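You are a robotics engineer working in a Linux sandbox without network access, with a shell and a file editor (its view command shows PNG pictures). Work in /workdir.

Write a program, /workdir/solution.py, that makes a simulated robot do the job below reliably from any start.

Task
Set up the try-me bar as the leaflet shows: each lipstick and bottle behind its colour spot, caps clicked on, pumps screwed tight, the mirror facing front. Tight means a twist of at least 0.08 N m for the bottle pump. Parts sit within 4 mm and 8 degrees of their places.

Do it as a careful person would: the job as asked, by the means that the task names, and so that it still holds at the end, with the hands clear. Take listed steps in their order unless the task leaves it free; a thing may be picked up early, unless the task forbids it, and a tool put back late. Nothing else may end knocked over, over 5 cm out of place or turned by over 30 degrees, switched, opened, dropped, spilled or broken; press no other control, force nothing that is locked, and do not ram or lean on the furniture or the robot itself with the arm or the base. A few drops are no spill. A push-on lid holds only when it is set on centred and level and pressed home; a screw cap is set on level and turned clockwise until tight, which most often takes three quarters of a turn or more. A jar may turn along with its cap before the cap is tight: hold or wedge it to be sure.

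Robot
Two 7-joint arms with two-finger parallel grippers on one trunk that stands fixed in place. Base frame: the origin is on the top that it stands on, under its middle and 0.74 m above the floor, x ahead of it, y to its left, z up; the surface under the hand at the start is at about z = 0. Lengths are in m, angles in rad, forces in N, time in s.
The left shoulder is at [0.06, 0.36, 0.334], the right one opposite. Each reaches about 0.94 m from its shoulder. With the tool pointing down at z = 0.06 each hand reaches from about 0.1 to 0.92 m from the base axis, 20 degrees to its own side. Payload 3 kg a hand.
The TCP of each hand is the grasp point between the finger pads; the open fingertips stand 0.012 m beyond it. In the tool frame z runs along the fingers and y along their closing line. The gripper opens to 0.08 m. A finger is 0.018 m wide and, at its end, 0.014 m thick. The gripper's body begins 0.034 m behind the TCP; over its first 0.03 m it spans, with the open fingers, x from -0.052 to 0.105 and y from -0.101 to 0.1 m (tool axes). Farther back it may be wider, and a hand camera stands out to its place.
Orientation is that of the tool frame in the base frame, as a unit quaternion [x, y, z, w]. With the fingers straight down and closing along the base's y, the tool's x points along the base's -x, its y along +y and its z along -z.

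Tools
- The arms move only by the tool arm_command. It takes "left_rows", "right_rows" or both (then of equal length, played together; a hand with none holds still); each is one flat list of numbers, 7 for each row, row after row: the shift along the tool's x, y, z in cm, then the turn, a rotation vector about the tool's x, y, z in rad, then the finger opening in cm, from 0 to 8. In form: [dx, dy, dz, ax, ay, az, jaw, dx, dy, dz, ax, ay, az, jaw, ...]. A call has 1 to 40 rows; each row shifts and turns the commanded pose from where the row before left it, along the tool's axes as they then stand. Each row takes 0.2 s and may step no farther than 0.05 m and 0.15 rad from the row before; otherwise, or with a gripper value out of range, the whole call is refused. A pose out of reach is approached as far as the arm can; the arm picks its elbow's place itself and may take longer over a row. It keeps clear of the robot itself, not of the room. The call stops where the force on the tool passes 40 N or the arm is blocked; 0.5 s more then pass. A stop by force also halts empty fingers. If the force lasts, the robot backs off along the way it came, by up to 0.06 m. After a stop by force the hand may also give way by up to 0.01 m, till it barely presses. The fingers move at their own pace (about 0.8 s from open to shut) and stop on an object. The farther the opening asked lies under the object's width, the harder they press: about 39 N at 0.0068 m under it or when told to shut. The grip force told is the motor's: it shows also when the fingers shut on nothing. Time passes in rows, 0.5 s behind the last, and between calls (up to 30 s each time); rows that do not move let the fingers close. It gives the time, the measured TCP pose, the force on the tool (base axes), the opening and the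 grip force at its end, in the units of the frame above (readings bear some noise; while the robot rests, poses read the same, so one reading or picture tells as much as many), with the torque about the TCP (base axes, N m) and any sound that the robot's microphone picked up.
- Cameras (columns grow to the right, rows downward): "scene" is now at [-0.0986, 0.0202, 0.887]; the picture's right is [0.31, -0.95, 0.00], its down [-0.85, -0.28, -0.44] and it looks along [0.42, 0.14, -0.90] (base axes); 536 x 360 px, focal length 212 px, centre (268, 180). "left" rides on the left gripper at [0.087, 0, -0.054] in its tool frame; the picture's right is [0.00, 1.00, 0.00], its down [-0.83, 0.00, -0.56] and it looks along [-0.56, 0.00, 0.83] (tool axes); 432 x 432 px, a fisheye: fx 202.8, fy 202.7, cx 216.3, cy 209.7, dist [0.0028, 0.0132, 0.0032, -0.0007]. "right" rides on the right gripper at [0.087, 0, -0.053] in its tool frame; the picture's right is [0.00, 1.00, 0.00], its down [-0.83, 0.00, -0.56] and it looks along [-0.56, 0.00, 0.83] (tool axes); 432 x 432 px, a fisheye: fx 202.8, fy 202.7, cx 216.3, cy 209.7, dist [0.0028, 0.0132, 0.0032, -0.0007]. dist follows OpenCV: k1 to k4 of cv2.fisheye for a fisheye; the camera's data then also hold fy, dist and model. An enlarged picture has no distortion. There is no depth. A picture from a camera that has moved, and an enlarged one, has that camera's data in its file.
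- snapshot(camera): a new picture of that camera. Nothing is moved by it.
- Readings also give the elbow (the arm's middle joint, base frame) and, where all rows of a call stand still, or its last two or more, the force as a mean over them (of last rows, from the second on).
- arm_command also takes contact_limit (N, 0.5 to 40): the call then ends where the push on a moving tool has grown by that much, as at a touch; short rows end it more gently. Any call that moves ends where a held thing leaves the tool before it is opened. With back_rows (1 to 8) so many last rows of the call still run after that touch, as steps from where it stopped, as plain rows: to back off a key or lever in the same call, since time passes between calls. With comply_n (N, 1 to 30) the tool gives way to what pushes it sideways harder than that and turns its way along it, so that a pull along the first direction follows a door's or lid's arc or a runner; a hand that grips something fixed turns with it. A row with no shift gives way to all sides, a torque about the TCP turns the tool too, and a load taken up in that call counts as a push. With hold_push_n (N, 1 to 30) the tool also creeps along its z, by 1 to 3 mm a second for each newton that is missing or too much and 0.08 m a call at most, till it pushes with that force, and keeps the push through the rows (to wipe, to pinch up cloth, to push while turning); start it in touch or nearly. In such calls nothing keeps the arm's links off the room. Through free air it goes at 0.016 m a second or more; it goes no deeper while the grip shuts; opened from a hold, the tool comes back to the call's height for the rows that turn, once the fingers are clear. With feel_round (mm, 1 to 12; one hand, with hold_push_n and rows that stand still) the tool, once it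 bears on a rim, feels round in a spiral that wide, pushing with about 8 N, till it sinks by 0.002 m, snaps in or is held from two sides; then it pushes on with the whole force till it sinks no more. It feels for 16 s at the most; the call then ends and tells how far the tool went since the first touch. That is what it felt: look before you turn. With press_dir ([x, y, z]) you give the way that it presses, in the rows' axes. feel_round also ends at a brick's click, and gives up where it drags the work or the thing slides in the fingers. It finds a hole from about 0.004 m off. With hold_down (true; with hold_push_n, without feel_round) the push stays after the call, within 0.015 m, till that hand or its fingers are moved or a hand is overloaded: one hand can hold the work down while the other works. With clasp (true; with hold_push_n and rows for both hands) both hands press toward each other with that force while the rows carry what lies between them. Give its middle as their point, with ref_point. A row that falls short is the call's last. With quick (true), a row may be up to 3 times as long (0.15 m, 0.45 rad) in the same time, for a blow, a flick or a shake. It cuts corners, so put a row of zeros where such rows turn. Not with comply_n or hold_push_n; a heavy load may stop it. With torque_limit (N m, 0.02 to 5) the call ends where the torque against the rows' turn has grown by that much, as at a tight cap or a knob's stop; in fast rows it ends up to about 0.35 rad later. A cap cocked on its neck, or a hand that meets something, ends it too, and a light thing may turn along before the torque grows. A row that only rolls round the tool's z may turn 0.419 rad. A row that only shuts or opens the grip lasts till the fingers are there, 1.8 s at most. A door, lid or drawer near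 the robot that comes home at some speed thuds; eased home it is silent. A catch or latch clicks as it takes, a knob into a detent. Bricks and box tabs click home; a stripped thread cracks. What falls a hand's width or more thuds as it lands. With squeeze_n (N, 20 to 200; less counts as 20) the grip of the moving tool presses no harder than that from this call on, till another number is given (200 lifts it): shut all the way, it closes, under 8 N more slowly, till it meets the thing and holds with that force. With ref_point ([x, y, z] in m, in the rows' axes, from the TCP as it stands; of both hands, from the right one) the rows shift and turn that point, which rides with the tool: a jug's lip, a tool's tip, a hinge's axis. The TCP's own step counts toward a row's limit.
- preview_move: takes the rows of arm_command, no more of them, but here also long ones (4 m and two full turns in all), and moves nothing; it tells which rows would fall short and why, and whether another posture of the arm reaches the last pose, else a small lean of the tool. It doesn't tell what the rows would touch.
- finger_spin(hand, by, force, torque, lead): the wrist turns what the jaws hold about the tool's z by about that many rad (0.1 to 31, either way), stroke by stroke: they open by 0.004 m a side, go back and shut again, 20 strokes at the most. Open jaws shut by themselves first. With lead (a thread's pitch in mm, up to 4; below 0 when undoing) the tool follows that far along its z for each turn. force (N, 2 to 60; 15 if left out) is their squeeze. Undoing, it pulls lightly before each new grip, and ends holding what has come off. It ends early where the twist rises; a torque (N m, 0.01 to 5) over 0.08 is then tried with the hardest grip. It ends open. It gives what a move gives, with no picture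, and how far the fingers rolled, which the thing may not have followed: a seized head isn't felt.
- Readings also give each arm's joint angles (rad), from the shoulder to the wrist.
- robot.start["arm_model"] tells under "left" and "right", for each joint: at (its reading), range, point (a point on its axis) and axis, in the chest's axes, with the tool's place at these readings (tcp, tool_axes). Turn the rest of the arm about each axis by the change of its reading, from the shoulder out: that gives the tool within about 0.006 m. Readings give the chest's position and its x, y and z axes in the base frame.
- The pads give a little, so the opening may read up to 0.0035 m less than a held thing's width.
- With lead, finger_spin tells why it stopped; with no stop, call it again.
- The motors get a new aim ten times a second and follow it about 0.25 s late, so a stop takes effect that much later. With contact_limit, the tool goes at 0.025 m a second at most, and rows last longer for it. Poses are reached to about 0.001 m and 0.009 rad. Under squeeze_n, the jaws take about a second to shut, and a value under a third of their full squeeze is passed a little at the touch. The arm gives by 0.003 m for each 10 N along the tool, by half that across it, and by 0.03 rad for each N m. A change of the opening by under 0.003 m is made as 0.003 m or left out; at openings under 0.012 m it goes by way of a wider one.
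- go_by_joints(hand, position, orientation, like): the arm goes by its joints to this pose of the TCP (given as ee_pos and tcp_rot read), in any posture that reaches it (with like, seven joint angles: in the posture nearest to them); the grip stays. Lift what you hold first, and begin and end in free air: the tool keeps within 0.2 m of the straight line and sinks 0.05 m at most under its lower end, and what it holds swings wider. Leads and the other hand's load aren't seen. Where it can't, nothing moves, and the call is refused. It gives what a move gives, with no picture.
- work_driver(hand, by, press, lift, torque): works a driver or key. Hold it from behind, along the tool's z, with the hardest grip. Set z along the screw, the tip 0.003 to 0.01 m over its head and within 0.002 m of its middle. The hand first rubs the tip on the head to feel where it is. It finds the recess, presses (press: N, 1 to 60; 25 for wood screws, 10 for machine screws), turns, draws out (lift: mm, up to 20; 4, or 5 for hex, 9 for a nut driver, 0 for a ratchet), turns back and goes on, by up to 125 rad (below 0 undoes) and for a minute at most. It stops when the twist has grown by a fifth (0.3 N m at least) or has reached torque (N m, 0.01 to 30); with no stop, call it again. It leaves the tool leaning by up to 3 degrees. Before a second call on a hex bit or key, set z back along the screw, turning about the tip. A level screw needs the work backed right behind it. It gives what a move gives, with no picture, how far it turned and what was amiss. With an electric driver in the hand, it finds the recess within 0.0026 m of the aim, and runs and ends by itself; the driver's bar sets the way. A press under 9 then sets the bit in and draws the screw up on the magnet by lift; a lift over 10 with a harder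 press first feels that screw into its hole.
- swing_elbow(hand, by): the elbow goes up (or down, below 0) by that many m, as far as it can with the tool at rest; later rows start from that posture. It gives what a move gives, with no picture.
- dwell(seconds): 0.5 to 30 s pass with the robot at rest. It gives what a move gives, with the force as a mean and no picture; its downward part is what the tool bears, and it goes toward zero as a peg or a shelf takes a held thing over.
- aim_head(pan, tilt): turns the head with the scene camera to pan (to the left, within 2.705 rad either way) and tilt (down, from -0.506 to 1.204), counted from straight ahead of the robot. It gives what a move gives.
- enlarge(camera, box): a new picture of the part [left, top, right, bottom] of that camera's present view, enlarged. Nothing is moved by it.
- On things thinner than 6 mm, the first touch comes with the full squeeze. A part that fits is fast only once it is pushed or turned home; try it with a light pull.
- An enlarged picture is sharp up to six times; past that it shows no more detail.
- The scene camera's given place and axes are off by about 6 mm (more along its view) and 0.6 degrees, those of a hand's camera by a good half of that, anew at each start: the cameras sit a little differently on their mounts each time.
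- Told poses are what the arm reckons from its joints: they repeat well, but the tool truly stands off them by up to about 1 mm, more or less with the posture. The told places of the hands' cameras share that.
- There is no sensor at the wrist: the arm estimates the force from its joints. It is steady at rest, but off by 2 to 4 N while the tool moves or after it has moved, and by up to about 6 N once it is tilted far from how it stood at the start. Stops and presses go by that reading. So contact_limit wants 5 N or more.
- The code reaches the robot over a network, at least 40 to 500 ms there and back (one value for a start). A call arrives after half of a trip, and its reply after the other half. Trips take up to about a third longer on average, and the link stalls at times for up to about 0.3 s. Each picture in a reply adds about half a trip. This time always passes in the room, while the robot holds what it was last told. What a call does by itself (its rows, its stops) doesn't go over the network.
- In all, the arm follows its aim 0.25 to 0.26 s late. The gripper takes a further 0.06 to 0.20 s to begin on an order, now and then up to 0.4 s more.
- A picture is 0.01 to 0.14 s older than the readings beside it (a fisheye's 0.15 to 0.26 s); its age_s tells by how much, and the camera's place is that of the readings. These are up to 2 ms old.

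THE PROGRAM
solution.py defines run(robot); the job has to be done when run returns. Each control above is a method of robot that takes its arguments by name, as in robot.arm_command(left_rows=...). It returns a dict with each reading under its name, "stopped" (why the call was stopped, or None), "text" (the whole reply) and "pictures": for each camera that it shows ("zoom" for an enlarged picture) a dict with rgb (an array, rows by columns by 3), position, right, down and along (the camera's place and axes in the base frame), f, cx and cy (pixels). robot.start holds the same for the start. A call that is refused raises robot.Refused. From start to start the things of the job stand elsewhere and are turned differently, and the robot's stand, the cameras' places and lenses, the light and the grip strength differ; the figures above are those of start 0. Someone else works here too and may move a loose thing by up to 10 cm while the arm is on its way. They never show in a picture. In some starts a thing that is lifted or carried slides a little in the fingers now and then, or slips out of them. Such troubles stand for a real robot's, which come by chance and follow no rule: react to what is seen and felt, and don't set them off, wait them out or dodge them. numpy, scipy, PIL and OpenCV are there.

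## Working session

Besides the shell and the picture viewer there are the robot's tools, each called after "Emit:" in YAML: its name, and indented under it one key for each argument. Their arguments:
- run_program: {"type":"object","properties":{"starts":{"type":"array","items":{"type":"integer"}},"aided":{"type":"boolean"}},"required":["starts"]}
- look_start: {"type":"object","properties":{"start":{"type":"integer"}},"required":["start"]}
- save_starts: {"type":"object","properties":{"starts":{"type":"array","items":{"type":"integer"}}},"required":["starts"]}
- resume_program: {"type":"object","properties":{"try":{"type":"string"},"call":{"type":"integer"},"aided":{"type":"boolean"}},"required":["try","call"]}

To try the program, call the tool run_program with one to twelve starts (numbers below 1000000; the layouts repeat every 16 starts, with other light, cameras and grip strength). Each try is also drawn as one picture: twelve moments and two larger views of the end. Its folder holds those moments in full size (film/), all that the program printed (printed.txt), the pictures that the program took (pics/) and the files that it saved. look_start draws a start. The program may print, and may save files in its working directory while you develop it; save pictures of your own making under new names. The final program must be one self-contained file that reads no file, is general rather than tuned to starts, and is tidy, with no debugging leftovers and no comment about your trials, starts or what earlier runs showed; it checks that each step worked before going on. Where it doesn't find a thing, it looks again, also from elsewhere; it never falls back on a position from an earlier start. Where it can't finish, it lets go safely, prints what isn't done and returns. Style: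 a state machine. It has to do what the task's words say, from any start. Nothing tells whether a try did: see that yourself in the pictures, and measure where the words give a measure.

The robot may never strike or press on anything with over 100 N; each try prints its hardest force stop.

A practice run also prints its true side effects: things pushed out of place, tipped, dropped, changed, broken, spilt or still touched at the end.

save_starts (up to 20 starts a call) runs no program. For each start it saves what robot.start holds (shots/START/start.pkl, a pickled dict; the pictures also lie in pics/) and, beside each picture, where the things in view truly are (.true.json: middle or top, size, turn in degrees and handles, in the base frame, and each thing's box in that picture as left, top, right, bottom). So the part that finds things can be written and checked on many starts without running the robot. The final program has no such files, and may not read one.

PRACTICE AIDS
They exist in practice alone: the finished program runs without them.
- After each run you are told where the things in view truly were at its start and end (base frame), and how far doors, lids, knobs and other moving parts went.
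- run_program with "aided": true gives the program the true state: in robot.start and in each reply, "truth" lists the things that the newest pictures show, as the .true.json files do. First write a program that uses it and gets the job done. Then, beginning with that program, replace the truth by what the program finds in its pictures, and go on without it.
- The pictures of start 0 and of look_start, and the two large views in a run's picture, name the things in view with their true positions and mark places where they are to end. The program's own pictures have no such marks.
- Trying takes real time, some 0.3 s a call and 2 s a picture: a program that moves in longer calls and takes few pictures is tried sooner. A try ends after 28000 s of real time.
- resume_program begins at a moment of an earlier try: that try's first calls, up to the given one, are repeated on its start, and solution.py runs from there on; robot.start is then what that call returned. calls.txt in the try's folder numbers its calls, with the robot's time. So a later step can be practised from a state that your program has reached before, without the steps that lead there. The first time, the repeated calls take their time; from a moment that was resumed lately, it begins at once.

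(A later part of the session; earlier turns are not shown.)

```bash
cd /workdir; cat src/p3*.py src/p4*.py
```

```text
# ---------------------------------------------------------------- the robot

DOWN = pose(turn=(0, np.pi, 0))
CAMERA_MOUNT = pose((0.087, 0, -0.0535), (0, -0.595, 0)) @ upright(yaw=np.pi / 2)
WIDE_OPEN = 0.08
ROW_LIMIT = 40
WRIST_BEHIND, WRIST_NEAREST, WRIST_FARTHEST, WRIST_TWIST = 0.207, 0.306, 0.76, 2.65
PLAIN_POSE, PLAIN_JOINTS = upright(0.48, 0, 0.45) @ DOWN, (-0.25, 0.0, 2.05, 0.0, 1.35, 0.0)
STAND = Shape([Round(106, 0, 50), Block(150, 56, 40, 125)]), np.eye(4)


class Setback(Exception):
    """A step did not go as planned; the job takes stock and tries again."""


@functools.lru_cache
def hand_shape(opening):
    """The gripper, open by so many mm, with its camera and the wrist, in the tool's frame."""
    fingers = [Block(width, outer - inner, low, high, y=side * (opening + outer + inner) / 2)
               for side in (-1, 1)
               for width, inner, outer, low, high in ((18, 0, 15, -7, 12), (20, 6, 21, -15, -7), (21, 9, 27, -34, -15))]
    return Shape([*fingers, Block(46, 206, -55, -34)],
                 soft=[Block(64, 206, -110, -55), Block(28, 34, -91, -50, x=-42), Block(40, 32, -90, -60, x=93),
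                       Block(18, 32, -60, -52, x=91), Block(50, 14, -105, -72, x=55), Block(50, 180, -165, -110),
                       Round(112, -290, -110)])


def limb(a, b, thickness):
    """The shape and the pose of a link that runs from the point a to the point b."""
    way, cap = unit(b - a), 0.4 * thickness
    return (Shape([Round(thickness, -cap, norm(b - a) / MM + cap)]),
            pose(a, unit(np.cross((0, 0, 1), way)) * np.arccos(way[2])))


def steps_between(A, B, stride, swing=0.0):
    """The poses along the straight way from A to B, which turns by swing about the vertical."""
    turn = turn_of(inverse(A) @ upright(yaw=-swing) @ B)
    n = int(max(norm(B[:3, 3] - A[:3, 3]) / stride, (norm(turn) + abs(swing)) / (4 * stride))) + 1
    return [pose(A[:3, 3] + (B - A)[:3, 3] * share, (0, 0, swing * share)) @ pose(-A[:3, 3]) @ A @ pose(turn=turn * share)
            for share in np.arange(1, n + 1) / n]


class Camera:
    """One of the robot's cameras. mend corrects its told pose; white is the table's colour in it."""

    def __init__(self, robot, name):
        self.robot, self.name = robot, name
        self.whole = robot.snapshot(camera=name)["pictures"][name]
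        self.mend, self.white = np.eye(4), np.full(3, 180.0)

    def enlarge(self, *groups):
        """One view from an enlarged picture of each group of pixels."""
        size, pictures = np.array(self.whole["rgb"].shape[1::-1]), []
        for pixels in groups:
            low = np.clip(pixels.min(0), 0, size - 24)
            box = [float(v) for v in (*low, *np.clip(pixels.max(0), low + 24, size))]
            pictures.append(self.robot.enlarge(camera=self.name, box=box)["pictures"]["zoom"])
        return View(stitched(pictures) if len(pictures) > 1 else pictures[0], self.mend, self.white)


class Rig:
    """The robot with its newest readings, what it has heard, its two arms and its scene camera."""

    def __init__(self, robot):
        self.robot, self.heard = robot, ""
        self.readings = robot.aim_head(pan=0.1, tilt=1.08)
        self.camera = Camera(robot, "scene")
        self.arms = [Arm(self, "left"), Arm(self, "right")]

    def act(self, control, **arguments):
        self.readings = getattr(self.robot, control)(**arguments)
        self.heard += self.readings["text"].partition("heard:")[2].partition("\n")[0]
        return self.readings

    def look(self, *groups):
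        """A view of these groups of points from the scene camera, which knows what the robot hides."""
        whole = View(self.camera.whole, self.camera.mend, self.camera.white)
        view = self.camera.enlarge(*(whole.project(points) for points in groups))
        return view.behind([STAND, *(part for arm in self.arms for part in arm.body())])


class Arm:
    """One arm with its gripper and camera; aim is the pose and jaw the opening that it was last told.

    doubts lists the poses that it had trouble with, each with the cost of trying it again.
    """

    def __init__(self, rig, side):
        self.rig, self.side = rig, side
        self.sign = 1 if side == "left" else -1
        self.shoulder = np.array([0.06, 0.36 * self.sign, 0.334])
        self.column = limb(self.shoulder * (1, 1, 0), self.shoulder, 190)
        self.camera = Camera(rig.robot, side)
        self.aim, self.jaw, self.doubts = self.tool, WIDE_OPEN, []

    def reading(self, name):
        return np.array(self.rig.readings[f"{self.side}_{name}"])

    @property
    def tool(self):
        return pose(self.reading("ee_pos"), Rotation.from_quat(self.reading("tcp_rot")).as_rotvec())

    @property
    def opening(self):
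        return float(self.reading("opening"))

    @property
    def holding(self):
        return self.jaw == 0 and self.opening > 2 * MM

    def body(self):
        elbow, wrist = self.reading("elbow"), apply(self.tool, (0, 0, -WRIST_BEHIND))
        return [self.column, limb(self.shoulder, elbow, 220), limb(elbow, wrist, 220),
                (hand_shape(round(self.opening / MM)), self.tool)]

    def posture(self, T):
        """The wrist's distance and bearing from the shoulder, and its twist from the middle of its range."""
        x, y = (T[..., k, 3] - WRIST_BEHIND * T[..., k, 2] - self.shoulder[k] for k in (0, 1))
        bearing, heading = np.arctan2(y, x), np.arctan2(-T[..., 0, 1], T[..., 1, 1])
        return np.hypot(x, y), bearing, wrapped(heading - bearing + self.sign * np.pi / 4)

    def within_reach(self, T):
        """The pose T, moved out from the shoulder if it is too near to it."""
        distance, bearing, _ = self.posture(T)
        return upright(*max(WRIST_NEAREST - distance, 0) * np.array([np.cos(bearing), np.sin(bearing)])) @ T

    def route(self, start, goal, level, stride):
        """The poses on the way up to the level, across round the shoulder, and down to the goal."""
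        A, B = (raised(T, max(level - T[2, 3], 0)) for T in (start, goal))
        across = steps_between(A, B, stride, sum(self.posture(B)[1:]) - sum(self.posture(A)[1:]))
        path = [start, A, A, *map(self.within_reach, across[:-1]), B, B, goal, goal]
        return [T for pair in zip(path, path[1:]) for T in steps_between(*pair, 1.05 * stride)]

    def rows(self, poses):
        rows = []
        for A, B in zip([self.aim, *poses], poses):
            step = inverse(A) @ B
            rows += [*step[:3, 3] * 100, *turn_of(step), self.jaw * 100]
        return {f"{self.side}_rows": [float(v) for v in rows]}

    def reaches(self, poses):
        """Whether the arm could follow these poses."""
        return "every row is in reach" in self.rig.robot.preview_move(**self.rows(poses[:ROW_LIMIT]))["text"]

    def play(self, poses, **options):
        """Plays one row for each pose. Returns the reply; the aim follows where the arm stopped short."""
        held = self.holding
        reply = self.rig.act("arm_command", **self.rows(poses), **options)
        miss = inverse(poses[-1]) @ self.tool
        short = norm(miss[:3, 3]) > 2.5 * MM or norm(turn_of(miss)) > 0.025
        self.aim = self.tool if short or reply["stopped"] else poses[-1]
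        if held and (not self.holding or "left the tool" in str(reply["stopped"])):
            raise Setback(f"the {self.side} hand has lost what it held")
        return reply

    def follow(self, poses):
        """Moves through free air."""
        for first in range(0, len(poses), ROW_LIMIT):
            stretch = poses[first:first + ROW_LIMIT]
            stopped = self.play(stretch)["stopped"]
            miss = inverse(stretch[-1]) @ self.tool
            if stopped or norm(miss[:3, 3]) > 12 * MM or norm(turn_of(miss)) > 0.05:
                raise Setback(f"the {self.side} arm did not get there ({stopped or 'out of reach'})")

    def move(self, goal):
        self.follow([*steps_between(self.aim, goal, 0.025), goal])

    def swing(self, bearing):
        """Lifts the hand high and swings it round the shoulder to this bearing, in the arm's plain posture."""
        now = self.posture(self.aim)[1]
        bearings = np.linspace(now, bearing, int(abs(bearing - now) / 1.4) + 2)
        poses = [upright(*self.shoulder[:2], 0, b) @ PLAIN_POSE for b in bearings]
        if norm((self.aim - poses[0])[:3, 3]) > 20 * MM:
            try:
                self.follow(self.route(self.aim, poses[0], 0.33, 0.035))
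            except Setback:
                if self.tool[2, 3] < 0.3:
                    raise
        for b, T in zip(bearings[1:], poses[1:]):
            joints = [float(-self.sign * b), *PLAIN_JOINTS]
            if np.abs(self.reading("joint angles") - joints).max() > 0.2:
                self.rig.act("go_by_joints", hand=self.side, position=T[:3, 3].tolist(), like=joints,
                             orientation=Rotation.from_matrix(T[:3, :3]).as_quat().tolist())
                self.aim = self.tool

    def park(self):
        self.swing(1.6 * self.sign)

    def settle(self, goal, point=(0, 0, 0)):
        """Moves to the goal, then nudges the tool till this point of it is where the goal puts it."""
        self.move(goal)
        for _ in range(4):
            miss = inverse(self.tool) @ goal
            if norm((apply(miss, point) - point) * (1, 1, 0.5)) < 0.4 * MM and norm(turn_of(miss)) < 0.01:
                break
            self.play([self.aim @ pose(0.8 * miss[:3, 3], 0.8 * turn_of(miss))])
        self.aim = goal

    def feel_down(self, depth, force):
        """Goes straight down by depth or till the push has grown by force. Returns the reply."""
        return self.play(steps_between(self.aim, raised(self.aim, -depth), max(2 * MM, depth / 35)),
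                         contact_limit=force)

    def sink_to(self, level, beyond=0.0):
        """Goes gently down to the level, and beyond, unless it bears on something. Returns how far it is short."""
        for force in (6, 9):
            if self.tool[2, 3] > level + 2 * MM:
                self.feel_down(self.aim[2, 3] - level + beyond, force)
        return self.tool[2, 3] - level

    def grip(self, opening, squeeze=200):
        self.jaw = min(opening, WIDE_OPEN)
        self.rig.act("arm_command", **self.rows([self.aim] * 2), squeeze_n=squeeze)

    def look(self, points):
        """A view of these points from the hand's camera, which knows what the robot hides."""
        lens, q = self.camera.whole, apply(inverse(self.tool @ CAMERA_MOUNT @ self.camera.mend), points)
        angle = np.minimum(np.arctan2(norm(q[:, :2]), q[:, 2]), 0.9)
        bent = angle * np.polyval([*lens["dist"][::-1], 1], angle ** 2)
        view = self.camera.enlarge(unit(q[:, :2]) * bent[:, None] * lens["f"] + (lens["cx"], lens["cy"]))
        return view.behind([STAND, self.column, (Shape(hand_shape(round(self.opening / MM)).drawn), self.tool)])


# ---------------------------------------------------------------- the things of the job

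@dataclass(eq=False)
class Paint:
    """A colour: its hue and the hue's spread in degrees, and the range of its depth."""
    hue: float
    spread: float
    palest: float
    deepest: float

    def matches(self, view, points):
        hue, depth = view.colours(points)
        beyond = depth - depth.clip(self.palest, self.deepest)
        return np.exp(-(wrapped(hue - self.hue, 360) / self.spread) ** 4 - (beyond / 0.04) ** 2)


class Speckle:
    """The look of a bundle of swabs: light, colourless and full of fine detail."""

    @staticmethod
    def matches(view, points):
        around = view.project(points)[..., None, :] + spread_over(4, 4)[:, :2]
        light = (sample(view.rgb, around) / view.white).mean((-2, -1)) > 0.35
        return (sample(view.detail, around).min(-1) / 0.04 - 0.7).clip(0, 1) * light * (view.colours(points)[1] < 0.1)


class Shade:
    """The look of clear plastic: colourless, and a little darker than the table all round it."""

    @staticmethod
    def matches(view, points):
        ring = circle(0, 0, 0, 26 * MM, 12 * MM)[0]
        inside, around = (sample(view.tone, view.project(points[..., None, :] + r)).mean(-1) for r in (ring / 5, ring))
        darker = np.percentile(around, 40, -1) - inside.mean(-1)
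        return (darker / 0.05).clip(0, 1) * (darker < 0.45) * (view.colours(points)[1] < 0.16)


@dataclass(eq=False)
class Kind:
    """A sort of thing. stance is its pose over its place on the table; standing so, it shows its paint between
    the heights painted (mm). However it lies, it shows the paint badge at the points badged.

    The fingers hold it by its width, with squeeze (N) at most: from above at one of the heights grips (mm),
    from the side at one of the heights waists.
    """
    name: str
    shape: Shape
    stance: np.ndarray = None
    paint: Paint = None
    painted: tuple = ()
    badge: Paint = None
    badged: np.ndarray = None
    width: float = 0.0
    grips: tuple = ()
    waists: tuple = ()
    squeeze: float = 200


def on_axis(*heights):
    return np.outer(heights, (0, 0, MM))


BAR_TOP = 32
GOLD = Paint(77, 9, 0.5, 1.4)
LIPSTICK_COLUMNS, BOTTLE_COLUMNS = (-99, -33, 33, 99), (-112, -46)
SPOTS = ([Round(21.5, BAR_TOP, BAR_TOP, x, -56) for x in LIPSTICK_COLUMNS]
         + [Round(18.6, BAR_TOP, BAR_TOP, x, 8) for x in BOTTLE_COLUMNS])
SPOT_PLACES = np.array([spot.middle for spot in SPOTS])
LIPSTICK_SHAPE = Shape([Block(19.1, 19.1, 0, 35.8), Round(15, 35.8, 50.6)], soft=[Round(12.5, 50.6, 71)], period=np.pi / 2)
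BOTTLE_SHAPE = Shape([Block(36, 36, 0, 61.6), Round(18, 61.6, 72.7)], [Round(11.7, 72.7, 72.7)], period=np.pi / 2, step=2 * MM)

BAR = Kind("bar", Shape([], [*SPOTS, Block(290, 144, BAR_TOP, BAR_TOP)], [Block(290, 144, 0, BAR_TOP)], step=3 * MM))
LEAFLET = Kind("leaflet", Shape([], [Block(420, 297, 0, 0, y=148.5)], [Block(420, 297, -40, 0, y=148.5)], step=8 * MM),
               pose((0, 0, 4 * MM), (60 * DEG, 0, 0)))
HOLDER = Kind("pump holder", Shape([Block(110, 50, 0, 56)], period=np.pi, step=4 * MM), upright())
REST = Kind("mirror rest", Shape([Block(96, 50, 0, 22)], period=np.pi, step=4 * MM), upright())
BOTTLES = [Kind(f"{name} bottle", BOTTLE_SHAPE, upright(), paint, (48, 62), paint,
                np.concatenate([on_axis(64, 70), corners_of((-16, -16, 2), (16, 16, 60)) * MM]),
                width=36 * MM, grips=(54, 60, 64), waists=(46, 28))
           for name, paint in (("buff", Paint(62, 8, 0.3, 0.48)), ("pecan", Paint(62, 7, 0.56, 0.8)))]
LIPSTICKS = [Kind(f"{name} lipstick", LIPSTICK_SHAPE, upright(), paint, (8, 66), paint, on_axis(18, 5, 31, 55, 64),
                  width=19.5 * MM, grips=(41,), waists=(31, 14))
             for name, paint in (("ruby", Paint(26, 12, 0.55, 1.7)), ("coral", Paint(51, 9, 0.62, 1.4)),
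                                 ("petal", Paint(5, 15, 0.3, 0.52)), ("plum", Paint(-32, 22, 0.17, 0.8)))]
PUMP = Kind("pump", Shape([Round(24.7, 0, 19.5), Round(15.4, 26.3, 39), Round(4, -48, 0)], [], [Round(9, 19.5, 26.3)], 0),
            upright(z=56 * MM), GOLD, (3, 17), GOLD, on_axis(10, 4, 16),
            width=25 * MM, grips=(14.5, 17.5, 21), waists=(12,))
MIRROR = Kind("mirror", Shape([Block(70, 6, 0, 124)], period=np.pi, step=4 * MM, wobbles=True),
              pose((0, 0, 4 * MM), (-3 * DEG, 0, 0)), Paint(7, 16, 0.13, 0.33), (122, 125), Paint(5, 22, 0.11, 0.42),
              np.concatenate([on_axis(12, 122.5), *(on_axis(2, 42, 82, 122.5) + (x * MM, 0, 0) for x in (-33.5, 33.5))]),
              width=6 * MM, grips=(110, 116), waists=(98, 66, 34))
POT = Kind("swab pot", Shape([Round(36.2, 1, 57.6)], [Round(33, 57.6, 57.6)], [Round(30, 57.6, 78)], 0),
           upright(), Speckle, (64, 76), Speckle, on_axis(69),
           width=36 * MM, grips=(51, 58), waists=(48, 28), squeeze=25)
CAP = Kind("cap", Shape([Round(21, 0, 40.8)], [Round(21, 5.5, 5.5)], period=0),
           upright(), Shade, (8, 36), Paint(75, 9, 0.3, 1.4),
           np.concatenate([on_axis(3), circle(0, 0, 3 * MM, 9.5 * MM, 10 * MM)[0]]),
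           width=20.5 * MM, grips=(32, 40), waists=(32, 16), squeeze=25)
WALL = Shape([], [Block(0, 200, 0, 0, y=y) for y in range(-400, 500, 200)], [Block(20, 1500, 500, 500, x=10)], step=8 * MM)
MIRROR_IN_REST = Shape([Block(69, 6, 18, 125), Block(96, 50, -4, 18)], step=4 * MM)
PUMP_SEATS = (-32 * MM, 32 * MM)
```

```bash
cd /workdir; cat src/p5*.py
```

```text
# ---------------------------------------------------------------- finding things

CELL = 5 * MM
TABLE_TOP = np.dstack(np.meshgrid(np.arange(0.06, 0.72, CELL), np.arange(-0.58, 0.62, CELL), 0.0))
ROOM = TABLE_TOP[:, :, None] + np.outer(np.arange(12, 130, 15), (0, 0, MM))
ALIKE_AGAIN, ALIKE, ALIKE_FALLEN, ALIKE_PERHAPS, ALIKE_STILL = 0.52, 0.42, 0.36, 0.28, 0.12


def peaks(response, apart, floor, most):
    """The rows and the columns of the highest local maxima."""
    rows, columns = np.nonzero((response >= cv2.dilate(response, disc(apart))) & (response > floor))
    order = np.argsort(-response[rows, columns])[:most]
    return rows[order], columns[order]


def find_bar(view):
    """The bar's pose, from its pattern of bright spots on black, or None."""
    cell, low, high = 2 * MM, TABLE_TOP[0, 0], TABLE_TOP[-1, -1]
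    grid = np.dstack(np.meshgrid(np.arange(low[0], high[0], cell), np.arange(low[1], high[1], cell), BAR_TOP * MM))
    plan = sample(view.tone, view.project(grid)).max(-1)
    spotty = (cv2.erode(plan, disc(3)) - cv2.dilate(plan, disc(8) - np.pad(disc(7), 1))).clip(0)
    near_spot = np.minimum(cv2.dilate(spotty, disc(2)), 0.3)
    best, most = None, 1.3
    for a, b in itertools.permutations(grid[peaks(blurred(spotty, 1.5), 5, 0.02, 40)][:, :2], 2):
        if abs(norm(b - a) - norm(SPOT_PLACES[3] - SPOT_PLACES[0])) < 10 * MM:
            T = upright(*(a + b) / 2, yaw=np.arctan2(*(b - a)[::-1])) @ upright(y=-SPOT_PLACES[0, 1])
            score = sample(near_spot, (apply(T, SPOT_PLACES) - low)[:, :2] / cell).sum()
            if score > most:
                best, most = T, score
    return None if best is None else fit_resting([view], BAR.shape, best, 4 * MM)


def find_leaflet(view):
    guesses = [upright(0.5, 0, 0, yaw * DEG) @ LEAFLET.stance for yaw in range(-114, -65, 2)]
    T = search_edges([view], LEAFLET.shape, guesses, spread_over(0.3, 6 * MM, (0.6, 0, 0)), 3 * MM)
    return fit_edges([view], LEAFLET.shape, T, reaches=(6, 4, 2))


def find_wall(view, leaflet):
    """The pose of the wall, from its foot line; if that does not show, it may be right behind the leaflet."""
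    nearest, view = upright(LEAFLET.shape.around(leaflet, 0)[:, 0].max()), view.behind([(LEAFLET.shape, leaflet)])
    T = search_edges([view], WALL, [nearest], np.outer(np.arange(-5, 100), (2 * MM, 0, 0)), 2 * MM)
    T = fit_edges([view], WALL, T, (1, 0, 0, 0, 0, 1), (4, 3))
    return T @ upright(-6 * MM) if outline_share([view], WALL, T) > 0.5 else nearest


def spots_seen(view, bar, reach):
    """The bar's spots that the view shows clearly: the place of each on the bar, and its pixel."""
    bar = fit_resting([view], BAR.shape, bar, 2 * reach)
    for spot in (Shape([spot], period=0) for spot in SPOTS):
        T = fit_resting([view], spot, bar, reach)
        if outline_share([view], spot, T) > 0.55:
            yield spot.middle, view.project(apply(T, spot.middle))


def calibrate(camera, views, bar, doubt):
    """Mends the camera, and its views, from the bar's spots. Returns the bar's pose, which may be off by doubt."""
    def bar_at(x):
        return bar @ upright(x[6], x[7], 0, x[8])

    def misses(x):
        for view in views:
            view.camera = view.told @ pose(x[:3], x[3:6])
        return np.concatenate([x[:3] / (6 * MM), x[3:6] / (0.6 * DEG), x[6:] / doubt,
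                               *((view.project(apply(bar_at(x), spot)) - pixel) * view.pixel(apply(bar, spot)) / (0.3 * MM)
                                 for view, spot, pixel in sights)])

    best = np.zeros(9)
    for reach in (15 * MM, 6 * MM, 3 * MM):
        sights = [(view, *sight) for view in views for sight in spots_seen(view, bar_at(best), reach)]
        best = least_squares(misses, best, x_scale=MM, loss="soft_l1", f_scale=reach / MM).x
        met = (norm(misses(best)[9:].reshape(-1, 2)) < 3).sum()
    if met < 3.5 * len(views):
        raise Setback(f"the {camera.name} camera does not show the bar well enough")
    colours = np.concatenate([view.rgb[::4, ::4].reshape(-1, 3) for view in views])
    camera.mend = pose(best[:3], best[3:6])
    camera.white[:] = np.median(colours[colours.sum(1) > np.median(colours.sum(1))], 0)
    return bar_at(best)


def spot_order(views, bar, kinds, spots):
    """The kinds in the order of the spots that have their colours."""
    spots = apply(bar, spots)
    matches = [sum(kind.paint.matches(view, spots) * view.shows(spots) for view in views) for kind in kinds]
    return [kinds[k] for k in linear_sum_assignment(np.log(np.transpose(matches) + 1e-9), maximize=True)[1]]


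def painted_places(views, kind):
    """The places on the table over which the views agree that this kind's paint shows."""
    levels, paint, most = np.linspace(*kind.painted, 4) * MM + kind.stance[2, 3], kind.paint, 40
    found, count = np.zeros((2, *TABLE_TOP.shape[:2]))
    for view, level in itertools.product(views, levels):
        framed = view.frames(TABLE_TOP + (0, 0, level))
        found[framed] += paint.matches(view, TABLE_TOP[framed] + (0, 0, level))
        count += framed
    return TABLE_TOP[peaks(blurred(found / (count + len(levels) / 2), 1), 5, 0.06, most)]


def likeness(views, kind, T):
    """How well the views bear out that a thing of this kind has about the pose T, from 0 to 1."""
    share = np.mean([outline_share([view], kind.shape, fit_edges([view], kind.shape, T, reaches=(2, 1)))
                     for view in views])
    if kind.paint is None:
        return share
    axis = apply(T, np.outer(np.linspace(*kind.painted, 12), (0, 0, MM)))
    faces = [axis + 0.35 * kind.width * unit(np.cross(np.cross(T[:3, 2], view.eye - axis), T[:3, 2])) for view in views]
    return share * np.sqrt(0.1 + 1.8 * np.mean([kind.paint.matches(*pair) for pair in zip(views, faces)]))


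def right_way_round(views, T):
    """The mirror's pose T, turned or upended if the views show its glass elsewhere than this pose puts it."""
    def pinkness(T, low, high):
        face = apply(T, np.concatenate([on_axis(*np.linspace(low, high, 4)) + (x * MM, 0, 0) for x in range(-20, 21, 10)]))
        sides = [-unit(view.eye - face.mean(0)) @ T[:3, 1] for view in views]
        return np.array([(side, (MIRROR.badge.matches(view, face[view.shows(face)]) - 0.5).sum())
                         for side, view in zip(sides, views)]).T

    middle = pose(MIRROR.shape.middle)
    side, pink = pinkness(T, 34, 90)
    if (side * np.abs(side)) @ pink > 0:
        T = T @ upright(yaw=np.pi)
    (side, top), (_, foot) = pinkness(T, 104, 118), pinkness(T, 6, 20)
    if side.clip(0) ** 2 @ (top - foot) > 1:
        T = T @ middle @ DOWN @ inverse(middle)
    return T


@functools.lru_cache
def attitudes(kind):
    """The ways in which a fallen thing may be turned, as poses that put its first badged point at the origin."""
    rolls = np.arange(0, max(kind.shape.period - DEG, DEG), (15 if kind is MIRROR else 30) * DEG)
    leans = np.arange(0, 136 if kind in BOTTLES else 181, 15) * DEG
    return [upright(yaw=yaw) @ pose(turn=(lean, 0, 0)) @ upright(yaw=roll) @ pose(-kind.badged[0])
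            for lean, roll in itertools.product(leans, rolls)
            for yaw in np.linspace(0, 2 * np.pi, max(round(28 * np.sin(lean)), 1), endpoint=False)]


def fallen_guesses(views, kind, room, votes, lead):
    """The likeliest poses of a thing whose badge shows near the lead, going by the votes over the room."""
    shape, cell = kind.shape, room[1, 0, 0, 0] - room[0, 0, 0, 0]
    stride = round(norm(shape.high - shape.low) / (25 * cell))
    votes = ndimage.maximum_filter(votes, 3 if stride > 1 else 1)
    near = norm(room - lead) < max(np.ptp(kind.badged, axis=0)) + 25 * MM
    near &= ndimage.maximum_filter(votes, 9) > 0.5 * votes[near].max()
    anchors = room[::stride, ::stride, ::stride][near[::stride, ::stride, ::stride]]
    shares, guesses = [], []
    for T in attitudes(kind):
        cells = np.int32((apply(T, kind.badged) + anchors[:, None] - room[0, 0, 0]) / cell + 0.5)
        foot = anchors[:, 2] + apply(T, shape.skin(6 * MM))[:, 2].min()
        share = votes[tuple(cells.clip(0, np.array(votes.shape) - 1).T)].mean(0)
        shares.append(share * (foot > -stride * cell) * (foot < 62 * MM))
    least = 0.7 * np.max(shares, initial=0)
    for T, share in zip(attitudes(kind), shares):
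        best = [k for k in np.argsort(-share)[:400] if share[k] > least]
        if best:
            scores = edge_scores(views, shape, pose(anchors[best[0]]) @ T, anchors[best] - anchors[best[0]],
                                 max(stride * cell / 2, 1.2 * MM)) * np.sqrt(share[best])
            guesses.append((scores.max(), pose(anchors[best][scores.argmax()]) @ T))
    return [T for _, T in sorted(guesses, key=lambda guess: -guess[0])[:16]]


def fit_fallen(views, kind, T):
    """Fits a thing that may lie any way to the views. Returns its likeness and its pose."""
    shape = kind.shape
    for reach in np.geomspace(norm(shape.high - shape.low) / (16 * MM), 0.6, 8):
        T = fit_edges(views, shape, T, (1, 1, 1, 1, 1, shape.period > 0), [reach], T @ pose(shape.middle))
    foot = apply(T, shape.skin(2 * MM))[:, 2].min()
    badge = np.mean([kind.badge.matches(view, apply(T, kind.badged)) for view in views])
    alike = np.mean([outline_share([view], shape, T) for view in views]) * np.sqrt(min(1.5 * badge, 1)) * (foot > -4 * MM)
    if lean_of(T) < 4 * DEG and not shape.wobbles:
        T = upright(*apply(T, shape.middle), yaw_of(T)) @ pose(-shape.middle)
    elif shape.period == 0:
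        T = T @ upright(yaw=np.arctan2(T[2, 1], T[2, 0]))
    for level in (0, BAR_TOP * MM):
        if abs(foot - level) < 2.5 * MM:
            T = raised(T, level - foot)
    return alike, right_way_round(views, T) if kind is MIRROR else T


@dataclass(eq=False)
class Thing:
    """A thing on the table. While it is lost or in a hand, its pose is None and trace is its last pose.

    moves counts how often it was moved aside, misses how often it was sought in vain.
    """
    kind: Kind
    pose: np.ndarray = None
    trace: np.ndarray = None
    moves: int = 0
    misses: int = 0

    def lose(self):
        if self.pose is not None:
            self.pose, self.trace = None, self.pose

    @property
    def fallen(self):
        return lean_of(self.pose) > 7 * DEG or abs(self.pose[2, 3] - self.kind.stance[2, 3]) > 5 * MM


class Table:
    """What is known to be where, and the room that other, unknown things take up."""

    def __init__(self):
        self.things = [Thing(kind) for kind in (BAR, LEAFLET, *BOTTLES[::-1], *LIPSTICKS, HOLDER, PUMP, PUMP,
                                                MIRROR, REST, POT, CAP, CAP, CAP, CAP)]
        self.bar, self.leaflet = self.things[:2]
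        self.cluttered, self.clutter = None, np.zeros((0, 3))

    def known(self, kind):
        return [thing for thing in self.things if thing.kind is kind and thing.pose is not None]

    def lost(self, kind):
        return [thing for thing in self.things if thing.kind is kind and thing.pose is None]

    def screens(self, *but):
        return [(thing.kind.shape, thing.pose) for thing in self.things if thing.pose is not None and thing not in but]

    def fits(self, thing, T):
        """Whether the other things leave room for this thing's middle in the pose T."""
        shape = thing.kind.shape
        core = apply(T, shape.solids[0].middle)
        return all(other.distance(apply(inverse(at), core)) > 0.6 * shape.solids[0].half.min()
                   for other, at in self.screens(thing)) or thing.kind in (MIRROR, REST)

    def showing(self, views, thing, T):
        """The sharpest few views that would show most of the thing in the pose T."""
        shape = thing.kind.shape.solids[0]
        body = apply(T, corners_of(shape.middle - 0.7 * shape.half, shape.middle + 0.9 * shape.half))
        views = [view.behind(self.screens(thing)) for view in views
                 if view.frames(body).all() and view.pixel(body[0]) < 1.7 * MM]
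        views = sorted((view for view in views if view.shows(body).sum() >= 4), key=lambda view: view.pixel(body[0]))
        return views[:3]

    def measure(self, views, thing, T, reach, turns=(0,)):
        """Looks for the thing near the pose T. Returns its likeness (None if hidden) and its pose."""
        views = self.showing(views, thing, T)
        if not views:
            return None, T
        T = fit_resting(views, thing.kind.shape, T, reach, turns)
        if thing.kind is MIRROR and right_way_round(views, T)[:3, 1] @ T[:3, 1] < 0:
            T = fit_resting(views, MIRROR.shape, upright(*T[:2, 3], 0, yaw_of(T) + np.pi) @ MIRROR.stance, 10 * MM)
        return likeness(views, thing.kind, T), T

    def share_seen(self, views, thing, T):
        """How much of the thing's outline the sharpest few views show near the pose T."""
        shape = thing.kind.shape
        views = [view.behind(self.screens(thing)) for view in views if view.frames(apply(T, shape.corners)).mean() > 0.7]
        views = sorted((view for view in views if len(view.outline(shape, T)[0]) > 25), key=lambda view: view.pixel(T[:3, 3]))
        return np.mean([outline_share([view], shape, fit_resting([view], shape, T, MM)) for view in views[:3]] or 0)

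    def strange_room(self, views):
        """For each place and level, the share of the views that show something unknown there."""
        votes = np.zeros((*ROOM.shape[:-1], 2))
        for view in views:
            framed = view.frames(ROOM)
            votes[framed] += sample(view.behind(self.screens()).strange(), view.project(ROOM[framed]))
        return votes[..., 1] / (votes[..., 0] + 0.15)

    def guesses(self, views, thing):
        """Poses near which a lost thing may stand, likeliest first, each with a reach and turns to search."""
        kind, turns = thing.kind, np.arange(0, thing.kind.shape.period + DEG, 8 * DEG)
        if kind.paint is None and thing.trace is not None:
            yield thing.trace, 0.11, turns
        if kind is PUMP:
            for holder, seat in itertools.product(self.known(HOLDER), PUMP_SEATS):
                yield holder.pose @ upright(seat) @ kind.stance, 5 * MM, turns
        elif kind is HOLDER:
            for place in painted_places(views, PUMP):
                yield pose(place), 44 * MM, turns
        elif kind is MIRROR:
            for place in painted_places(views, kind):
                T = pose(place) @ kind.stance
                near = [view for view in views if view.shows(apply(T, MIRROR_IN_REST.corners)).mean() > 0.6]
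                yield fit_resting(near[:4], MIRROR_IN_REST, T, 48 * MM, np.arange(0, 360, 8) * DEG), 5 * MM, [0]
        elif kind is REST:
            for mirror in self.known(MIRROR):
                yield upright(*mirror.pose[:2, 3], 0, yaw_of(mirror.pose)), 5 * MM, [0]
        elif kind is CAP:
            filled = self.strange_room(views)[..., :3].mean(-1)
            for place in TABLE_TOP[peaks(blurred(filled, 1.4) - blurred(filled, 4), 4, 0.1, 40)]:
                yield pose(place), 14 * MM, turns
        else:
            for place in painted_places(views, kind):
                yield pose(place), 14 * MM, turns

    def search(self, views):
        """Looks all over the views for lost things that stand upright; a doubtful find is only a trace."""
        for kind in dict.fromkeys(thing.kind for thing in self.things[2:] if thing.pose is None):
            lost = self.lost(kind)
            finds = (self.measure(views, lost[0], *guess) for guess in self.guesses(views, lost[0])
                     if self.fits(lost[0], guess[0]))
            finds = list(itertools.islice((find for find in finds if find[0] is not None), 2 + 3 * len(lost)))
            for alike, T in sorted(finds, key=lambda find: -find[0]):
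                if lost and alike > ALIKE_PERHAPS and self.fits(lost[0], T):
                    thing = lost.pop()
                    thing.pose = T
                    if alike < (ALIKE if thing.trace is None or kind.badge is None else ALIKE_AGAIN):
                        thing.lose()

    def badge_votes(self, views, kind, points):
        """For each point, how well the views agree that this kind's badge shows there, on no known thing."""
        coloured = [*self.screens(self.bar, *self.known(REST), *self.known(HOLDER)), (Shape(SPOTS), self.bar.pose)]
        found, count = np.zeros((2, *points.shape[:-1]), np.float32)
        for view in views:
            framed = view.frames(points)
            unexplained = sample(view.behind(coloured).unexplained(), view.project(points[framed]))
            found[framed] += unexplained * kind.badge.matches(view, points[framed])
            count[framed] += unexplained
        return (found - 0.5).clip(0) / (count + 0.5)

    def leads(self, views, thing):
        """The few points where a lost thing is likeliest to be."""
        room = TABLE_TOP[:, :, None] + on_axis(*range(4, 85, 6))
        votes = ndimage.gaussian_filter(self.badge_votes(views, thing.kind, room), 0.7)
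        traces = [] if thing.trace is None else [apply(thing.trace, thing.kind.shape.middle)]
        for trace in traces:
            votes /= 1 + (norm((room - trace)[..., :2]) / 0.3) ** 2
        rows, columns = peaks(votes.max(-1), 10, 0.02, 3)
        return [*room[rows, columns, votes[rows, columns].argmax(-1)], *traces]

    def clear_share(self, thing, T):
        """The share of the thing's surface that would lie outside of the other things in the pose T."""
        skin = apply(T, thing.kind.shape.skin(6 * MM))
        return np.all([shape.distance(apply(inverse(at), skin)) > -3 * MM for shape, at in self.screens(thing)], 0).mean()

    def identify(self, views, thing, lead):
        """Takes the pose of a lost thing, whichever way it lies, from close views of the lead."""
        kind, half = thing.kind, norm(thing.kind.shape.high - thing.kind.shape.low)
        ticks = [np.arange(low, high, 2 * MM) for low, high in zip((*lead[:2] - half, 0), (*lead[:2] + half, 0.14))]
        room = np.stack(np.meshgrid(*ticks, indexing="ij"), -1)
        votes, views = self.badge_votes(views, kind, room), [view.behind(self.screens()) for view in views]
        finds = [fit_fallen(views, kind, T) for T in fallen_guesses(views, kind, room, votes, lead)]
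        alike, T = max(((alike * self.clear_share(thing, T), T) for alike, T in finds),
                       key=lambda find: find[0], default=(0, None))
        self.last = alike, T
        if alike > ALIKE_FALLEN:
            thing.pose = T

    def review(self, views, things, least):
        """Loses those of the things that the views should show, but show with less than this likeness."""
        for thing in things:
            showing = self.showing(views, thing, thing.pose)
            if showing and likeness(showing, thing.kind, thing.pose) < least:
                thing.lose()

    def review_bar(self, views):
        """Finds the bar again if it has moved."""
        poses = itertools.chain([self.bar.pose], map(find_bar, views[::-1]))
        self.bar.pose = next((T for T in poses if T is not None and self.share_seen(views, self.bar, T) > 0.5), self.bar.pose)

    def map_clutter(self, views):
        """Notes the room that bulky unknown things take up, less what has become known since."""
        if self.cluttered is None:
            self.cluttered = np.minimum.accumulate(self.strange_room(views) > 0.6, -1)
        filled = ndimage.binary_opening(self.cluttered, np.ones((4, 4, 1)))
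        for shape, T in self.screens():
            filled[filled] = shape.distance(apply(inverse(T), ROOM[filled])) > 25 * MM
        bulky = ndimage.binary_opening(filled, np.ones((7, 7, 1)))
        self.cluttered = ndimage.binary_propagation(bulky, mask=filled)
        self.clutter = ROOM[self.cluttered] + (0, 0, 15 * MM)
```

```bash
cd /workdir; cat src/p6*.py
```

```text
# ---------------------------------------------------------------- planning

TILTS = np.array([0, 12, -12, 24, 36, 48]) * DEG
SIDE_TILTS = np.outer((1, -1), (34, 42, 50, 58, 74, 90, 106, 122, 138)).ravel() * DEG
ACROSS = upright(yaw=np.pi / 2)
JAW_SLACK, NEARLY_SHUT = 10 * MM, 1 * MM
LONGEST_ROLL = 15 * MM
STROKE = 1.0
STOP_COST, OUT_OF_REACH = 6, 60


@dataclass(eq=False)
class Place:
    """Where a thing belongs. seat is its pose in the bar's frame. Counted from there, it enters at the
    height entry, has to be well centred at the height rim, and rests at the height loose till it is
    fastened to the thing in the place on."""
    kind: Kind
    seat: np.ndarray
    entry: float
    rim: float
    loose: float = 0.0
    on: "Place" = None
    thing: Thing = None
    done: bool = False
    setbacks: int = 0

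    @property
    def name(self):
        return f"{self.kind.name} of the {self.on.name}" if self.on else self.kind.name


ASIDE = Place(None, None, 20 * MM, 12 * MM)
IN_REST = Place(None, None, 18 * MM, 18 * MM)
ROLLED = Place(None, None, 0, 0)


def leaflet_steps(views, bar):
    """The places of the bar, step by step in the leaflet's order."""
    def pocket(kind, x, y, floor):
        depth = (BAR_TOP - floor) * MM
        return Place(kind, upright(x * MM, y * MM, floor * MM), depth, depth)

    bottles = [pocket(kind, x, 40, 10) for kind, x in zip(spot_order(views, bar, BOTTLES, SPOT_PLACES[4:]), BOTTLE_COLUMNS)]
    lipsticks = [pocket(kind, x, -28, 16)
                 for kind, x in zip(spot_order(views, bar, LIPSTICKS, SPOT_PLACES[:4]), LIPSTICK_COLUMNS)]
    pumps = [Place(PUMP, raised(bottle.seat, 62 * MM), 59 * MM, 11.3 * MM, 6 * MM, bottle) for bottle in bottles]
    caps = [Place(CAP, raised(lipstick.seat, 36 * MM), 35 * MM, 15 * MM, on=lipstick) for lipstick in lipsticks]
    return [bottles, pumps, [pocket(POT, 112, 40, 12)], [pocket(MIRROR, 36, 52, 10)], lipsticks, caps]


class Relief:
    """How high the given points stand over each place of the table, with wider and wider margins."""

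    CELL, LOW, SIZE = 2 * MM, np.array([-0.1, -0.8]), np.array([500, 800])
    ASIDE = np.array([2, 4, 6, 10, 16, 24]) * MM
    ABOVE = np.array([1, 2, 3, 6, 12, 20]) * MM
    COSTS = np.array([np.inf, 12, 6, 3, 2, 1])

    def __init__(self, points):
        layers = [np.zeros(self.SIZE, np.float32)]
        np.maximum.at(layers[0], self.cells(points), np.float32(points[:, 2]))
        for more in np.diff(self.ASIDE, prepend=0):
            layers.append(cv2.dilate(layers[-1], disc(round(more / self.CELL))))
        self.layers = np.dstack(layers[1:])

    def cells(self, points):
        return tuple(np.int32((points[:, :2] - self.LOW) / self.CELL).clip(0, self.SIZE - 1).T)

    def sunk(self, points):
        """For each margin aside, how far the points reach under the relief."""
        return (self.layers[self.cells(points)] - points[:, 2:]).max(0)

    def rise(self, points):
        """How far the points have to rise to be well clear."""
        return max(self.sunk(points)[-1], 45 * MM - points[:, 2].min()) + self.ABOVE[-1]

    def crowding(self, T, opening):
        """A cost for the hand in the pose T that grows as it nears things; infinite where it would touch."""
        skin = hand_shape(round(opening / MM)).skin(8 * MM)
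        points, tips = apply(T, skin), skin[:, 2] > 0
        near = (self.sunk(points[tips]) > -MM) | (self.sunk(points[~tips]) > -self.ABOVE)
        return self.COSTS[near].sum()

    def free_spots(self):
        """The middles of the widest free areas of the table within easy reach."""
        near, far = np.transpose(self.cells(np.array([(0.2, -0.5), (0.55, 0.55)])))
        free = ndimage.distance_transform_edt(self.layers[..., 0] == 0)[near[0]:far[0], near[1]:far[1]]
        return [(*(cell + near) * self.CELL + self.LOW, 0) for cell in np.transpose(peaks(np.float32(free), 15, 20, 8))]

    def blinds(self, T, point):
        """Whether something hides the point from the camera of a hand in the pose T."""
        return self.sunk(np.linspace((T @ CAMERA_MOUNT)[:3, 3], point, 30)[:-9])[0] > 0


def strain(arm, T):
    """A cost for the pose T, or for each of many, that grows towards the arm's limits; infinite beyond them."""
    distance, bearing, twist = arm.posture(T)
    lean, cant = np.arccos(-T[..., 2, 2].clip(-1, 1)), np.abs(T[..., 2, 1])
    outward = np.arcsin((T[..., 0, 2] * np.cos(bearing) + T[..., 1, 2] * np.sin(bearing)).clip(-1, 1))
    nearest = np.maximum(WRIST_NEAREST - 0.088 * (1 - np.cos(outward)), 0.11 + 0.55 * outward)
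    spare = np.min([distance - nearest, (WRIST_FARTHEST - distance) / 5, (WRIST_TWIST - np.abs(twist)) / 10], 0)
    across = (-arm.sign * bearing - 1 + 1.2 * (lean - 0.5).clip(0)).clip(0)
    cost = 1.5 * np.exp(-spare / 0.025) + (6 + 30 * (lean - 0.5).clip(0)) * across + 10 * np.maximum(lean - 0.85, cant)
    for D, doubt in arm.doubts:
        cost += doubt * np.exp(-(((T - D)[..., :3, :] / (0.7, 0.7, 0.7, 40 * MM)) ** 2).sum((-2, -1)))
    return np.where((spare < 0) | (lean > 62 * DEG) | (cant > 0.45) | (cost > 0.7 * OUT_OF_REACH), np.inf, cost)


def side_holds(kind):
    """The ways to hold a thing from the side: the tool's point and tilt, and a cost. The fingertips reach
    well past its axis, or only so far that they stay clear of what it lies on."""
    for (rank, height), tilt in itertools.product(enumerate(kind.waists), SIDE_TILTS):
        tips = 12 * MM * abs(np.sin(tilt)) + 9 * MM * abs(np.cos(tilt))
        for past in {min(kind.width / 2 - 1.5 * MM, tips), 8 * MM if kind is MIRROR else min(kind.width / 2 - 3 * MM, tips)}:
            yield ACROSS @ upright(np.sign(tilt) * (tips - past), z=height * MM), tilt, 16 + 2 * rank + 0.5 * abs(past / MM - 8)
        if kind is MIRROR:
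            yield upright(np.sign(tilt) * 22 * MM, z=height * MM), tilt, 14 + 2 * rank


@functools.lru_cache
def holds(kind, fallen=False):
    """The ways to hold a thing of this kind: the tool's pose in the thing's frame, each with a cost."""
    ways = [(upright(z=height * MM), tilt, rank + 1.5 * rank ** 2 + 8 * abs(tilt))
            for rank, height in enumerate(kind.grips) for tilt in TILTS]
    ways += [(ACROSS @ point, tilt, cost + 8) for point, tilt, cost in ways if kind is MIRROR]
    ways += side_holds(kind) if fallen else []
    hand, found = hand_shape(round(WIDE_OPEN / MM)), []
    for (point, tilt, cost), side in itertools.product(ways, (0, np.pi) if kind is MIRROR else (0,)):
        hold = upright(yaw=side) @ point @ DOWN @ pose(turn=(0, tilt, 0))
        if hand.distance(apply(inverse(hold), kind.shape.skin(2 * MM))).min() > 1.5 * MM:
            found.append((hold, cost + (tilt < 0)))
    return found


def span(kind, hold):
    """The width of the thing between the fingers."""
    return 2 * kind.shape.high[0] if kind is MIRROR and abs(hold[0, 1]) > 0.5 else kind.width


@functools.lru_cache
def spins(kind):
    """The turns about its own axis that make no difference to a thing of this kind."""
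    step = 2 * np.pi if kind is MIRROR else kind.shape.period or 15 * DEG
    return np.array([upright(yaw=yaw) for yaw in np.arange(0, 2 * np.pi - DEG, step)])


@dataclass
class Plan:
    """How a thing gets to the pose goal of a place; hold is the tool's pose in the thing's frame.
    With no goal, the thing is fastened where it is."""
    cost: float
    arm: Arm
    thing: Thing
    hold: np.ndarray
    place: Place
    goal: np.ndarray = None
    tries: int = 0

    @property
    def width(self):
        return span(self.thing.kind, self.hold)

    @property
    def opening(self):
        return NEARLY_SHUT if self.place is ROLLED else min(self.width + JAW_SLACK, WIDE_OPEN)


def hand_costs(arms, relief, poses, opening):
    """The cost of having the hand in each of the poses, for each arm."""
    costs = np.array([strain(arm, poses) for arm in arms])
    for k in np.flatnonzero(costs.min(0) < np.inf):
        crowding = relief.crowding(poses[k], opening)
        costs[:, k] += crowding + 3 * (crowding < np.inf and relief.blinds(poses[k], poses[k, :3, 3] - (0, 0, 24 * MM)))
    return costs


def grasp_costs(arms, relief, thing, T):
    """The cost of having the open hand round the thing in the pose T, for each arm, hold and spin."""
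    kind = thing.kind
    return np.stack([awkward / 2 + hand_costs(arms, relief, T @ spins(kind) @ hold, span(kind, hold) + JAW_SLACK)
                     for hold, awkward in holds(kind, thing.fallen)], 1)


def carry_plans(arms, relief, thing, *stages):
    """The plans to bring the thing on by way of one stop, a place and a pose, of each stage. Each plan is for
    the first move and bears the cost of all. At the last stop the camera is best kept in front."""
    kind, ways, onward = thing.kind, [hold for hold, _ in holds(thing.kind, thing.fallen)], None
    taking = grasp_costs(arms, relief, thing, thing.pose)
    if taking.min() == np.inf or not all(stages):
        return []
    for stage in stages[::-1]:
        giving = np.array([grasp_costs(arms, relief, thing, raised(T, place.loose)) for place, T in stage])
        if onward is None:
            giving += [[2 * (1 + (spin @ hold)[1, 0]) for spin in spins(kind)] for hold in ways]
        else:
            giving += STOP_COST + (giving + onward).min((1, 2, 3), keepdims=True)
        onward = giving.min((0, 3), keepdims=True)
    costs, plans = taking.min(-1) + giving.min(-1), []
    for stop, arm, way in np.argwhere(costs < np.inf):
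        (place, goal), hold = stages[0][stop], ways[way]
        taken, given = spins(kind)[taking[arm, way].argmin()], spins(kind)[giving[stop, arm, way].argmin()]
        plans.append(Plan(costs[stop, arm, way], arms[arm], thing, taken @ hold, place, goal @ given @ inverse(taken)))
    return plans


def lying_poses(kind, spot):
    """The poses in which a thing may be laid down on this spot, front up."""
    lying = pose((0, 0, kind.width / 2), (-np.pi / 2, 0, 0)) @ pose(-kind.shape.middle)
    return [upright(*spot, yaw * DEG) @ lying for yaw in range(0, 360, 30)]


def roll_track(kind):
    """The track of a fingertip that rolls a lying thing on: how far ahead of its middle it is, and how high.
    A round thing rolls under the tip; a square one is tipped over its front edge."""
    if kind.shape.period == 0:
        return np.linspace(-1, 1, 14) * LONGEST_ROLL, np.full(14, kind.width)
    angles = np.linspace(-17, 55, 14) * DEG
    return kind.width * (0.5 + 1.045 * np.sin(angles)), kind.width * 1.045 * np.cos(angles)


def roll_cost(arms, relief, thing, way):
    """The cost of rolling a lying thing this way till the fingers can take it; infinite if it is blocked first."""
    skin = apply(thing.pose, thing.kind.shape.skin(4 * MM)) + (0, 0, MM)
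    skin = skin[relief.layers[relief.cells(skin)][:, 0] < skin[:, 2]]
    for distance in np.arange(8, 100, 8) * MM:
        if not len(skin) or relief.sunk(skin + distance * way)[0] > 0:
            break
        cost = grasp_costs(arms, relief, thing, pose(distance * way) @ thing.pose).min()
        if cost < np.inf:
            return distance / (4 * MM)
    return np.inf


def rolling_plans(arms, relief, thing):
    """The plans to roll a lying thing towards free ground under the shut fingertips."""
    kind, T, hand = thing.kind, thing.pose, hand_shape(round(NEARLY_SHUT / MM)).skin(4 * MM)
    own, tips = Relief(apply(T, kind.shape.skin(1.5 * MM))), hand[hand[:, 2] > 0]
    for way in np.outer((1, -1), unit(np.cross(T[:3, 2], (0, 0, 1)))):
        cost = roll_cost(arms, relief, thing, way)
        for turn in spins(POT) @ DOWN if cost < np.inf else ():
            ahead = roll_track(kind)[0][0] - (apply(turn, tips) @ way).min()
            touch = pose(apply(T, kind.shape.solids[0].middle) + ahead * way) @ turn
            touch, stroke = raised(touch, own.sunk(apply(touch, tips))[0]), pose(np.ptp(roll_track(kind)[0]) * way)
            costs = cost + hand_costs(arms, relief, np.array([touch, stroke @ touch]), NEARLY_SHUT).sum(1)
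            yield from (Plan(total + 8 * abs(np.prod(way @ turn[:3, :2])), arm, thing, inverse(T) @ touch, ROLLED, stroke @ T)
                        for arm, total in zip(arms, costs) if total < np.inf)


def fastening_plans(arms, relief, place):
    """The plans to grip the thing that sits loose in this place, with room for the strokes."""
    (hold, _), thing = holds(place.kind)[0], place.thing
    sweep = np.array([upright(yaw=-share * STROKE) @ hold for share in np.linspace(-0.2, 1.6, 7)])
    for spin in spins(place.kind):
        costs = hand_costs(arms, relief, thing.pose @ spin @ sweep, place.kind.width + JAW_SLACK).mean(1)
        yield from (Plan(cost, arm, thing, spin @ hold, place) for arm, cost in zip(arms, costs) if cost < np.inf)
```

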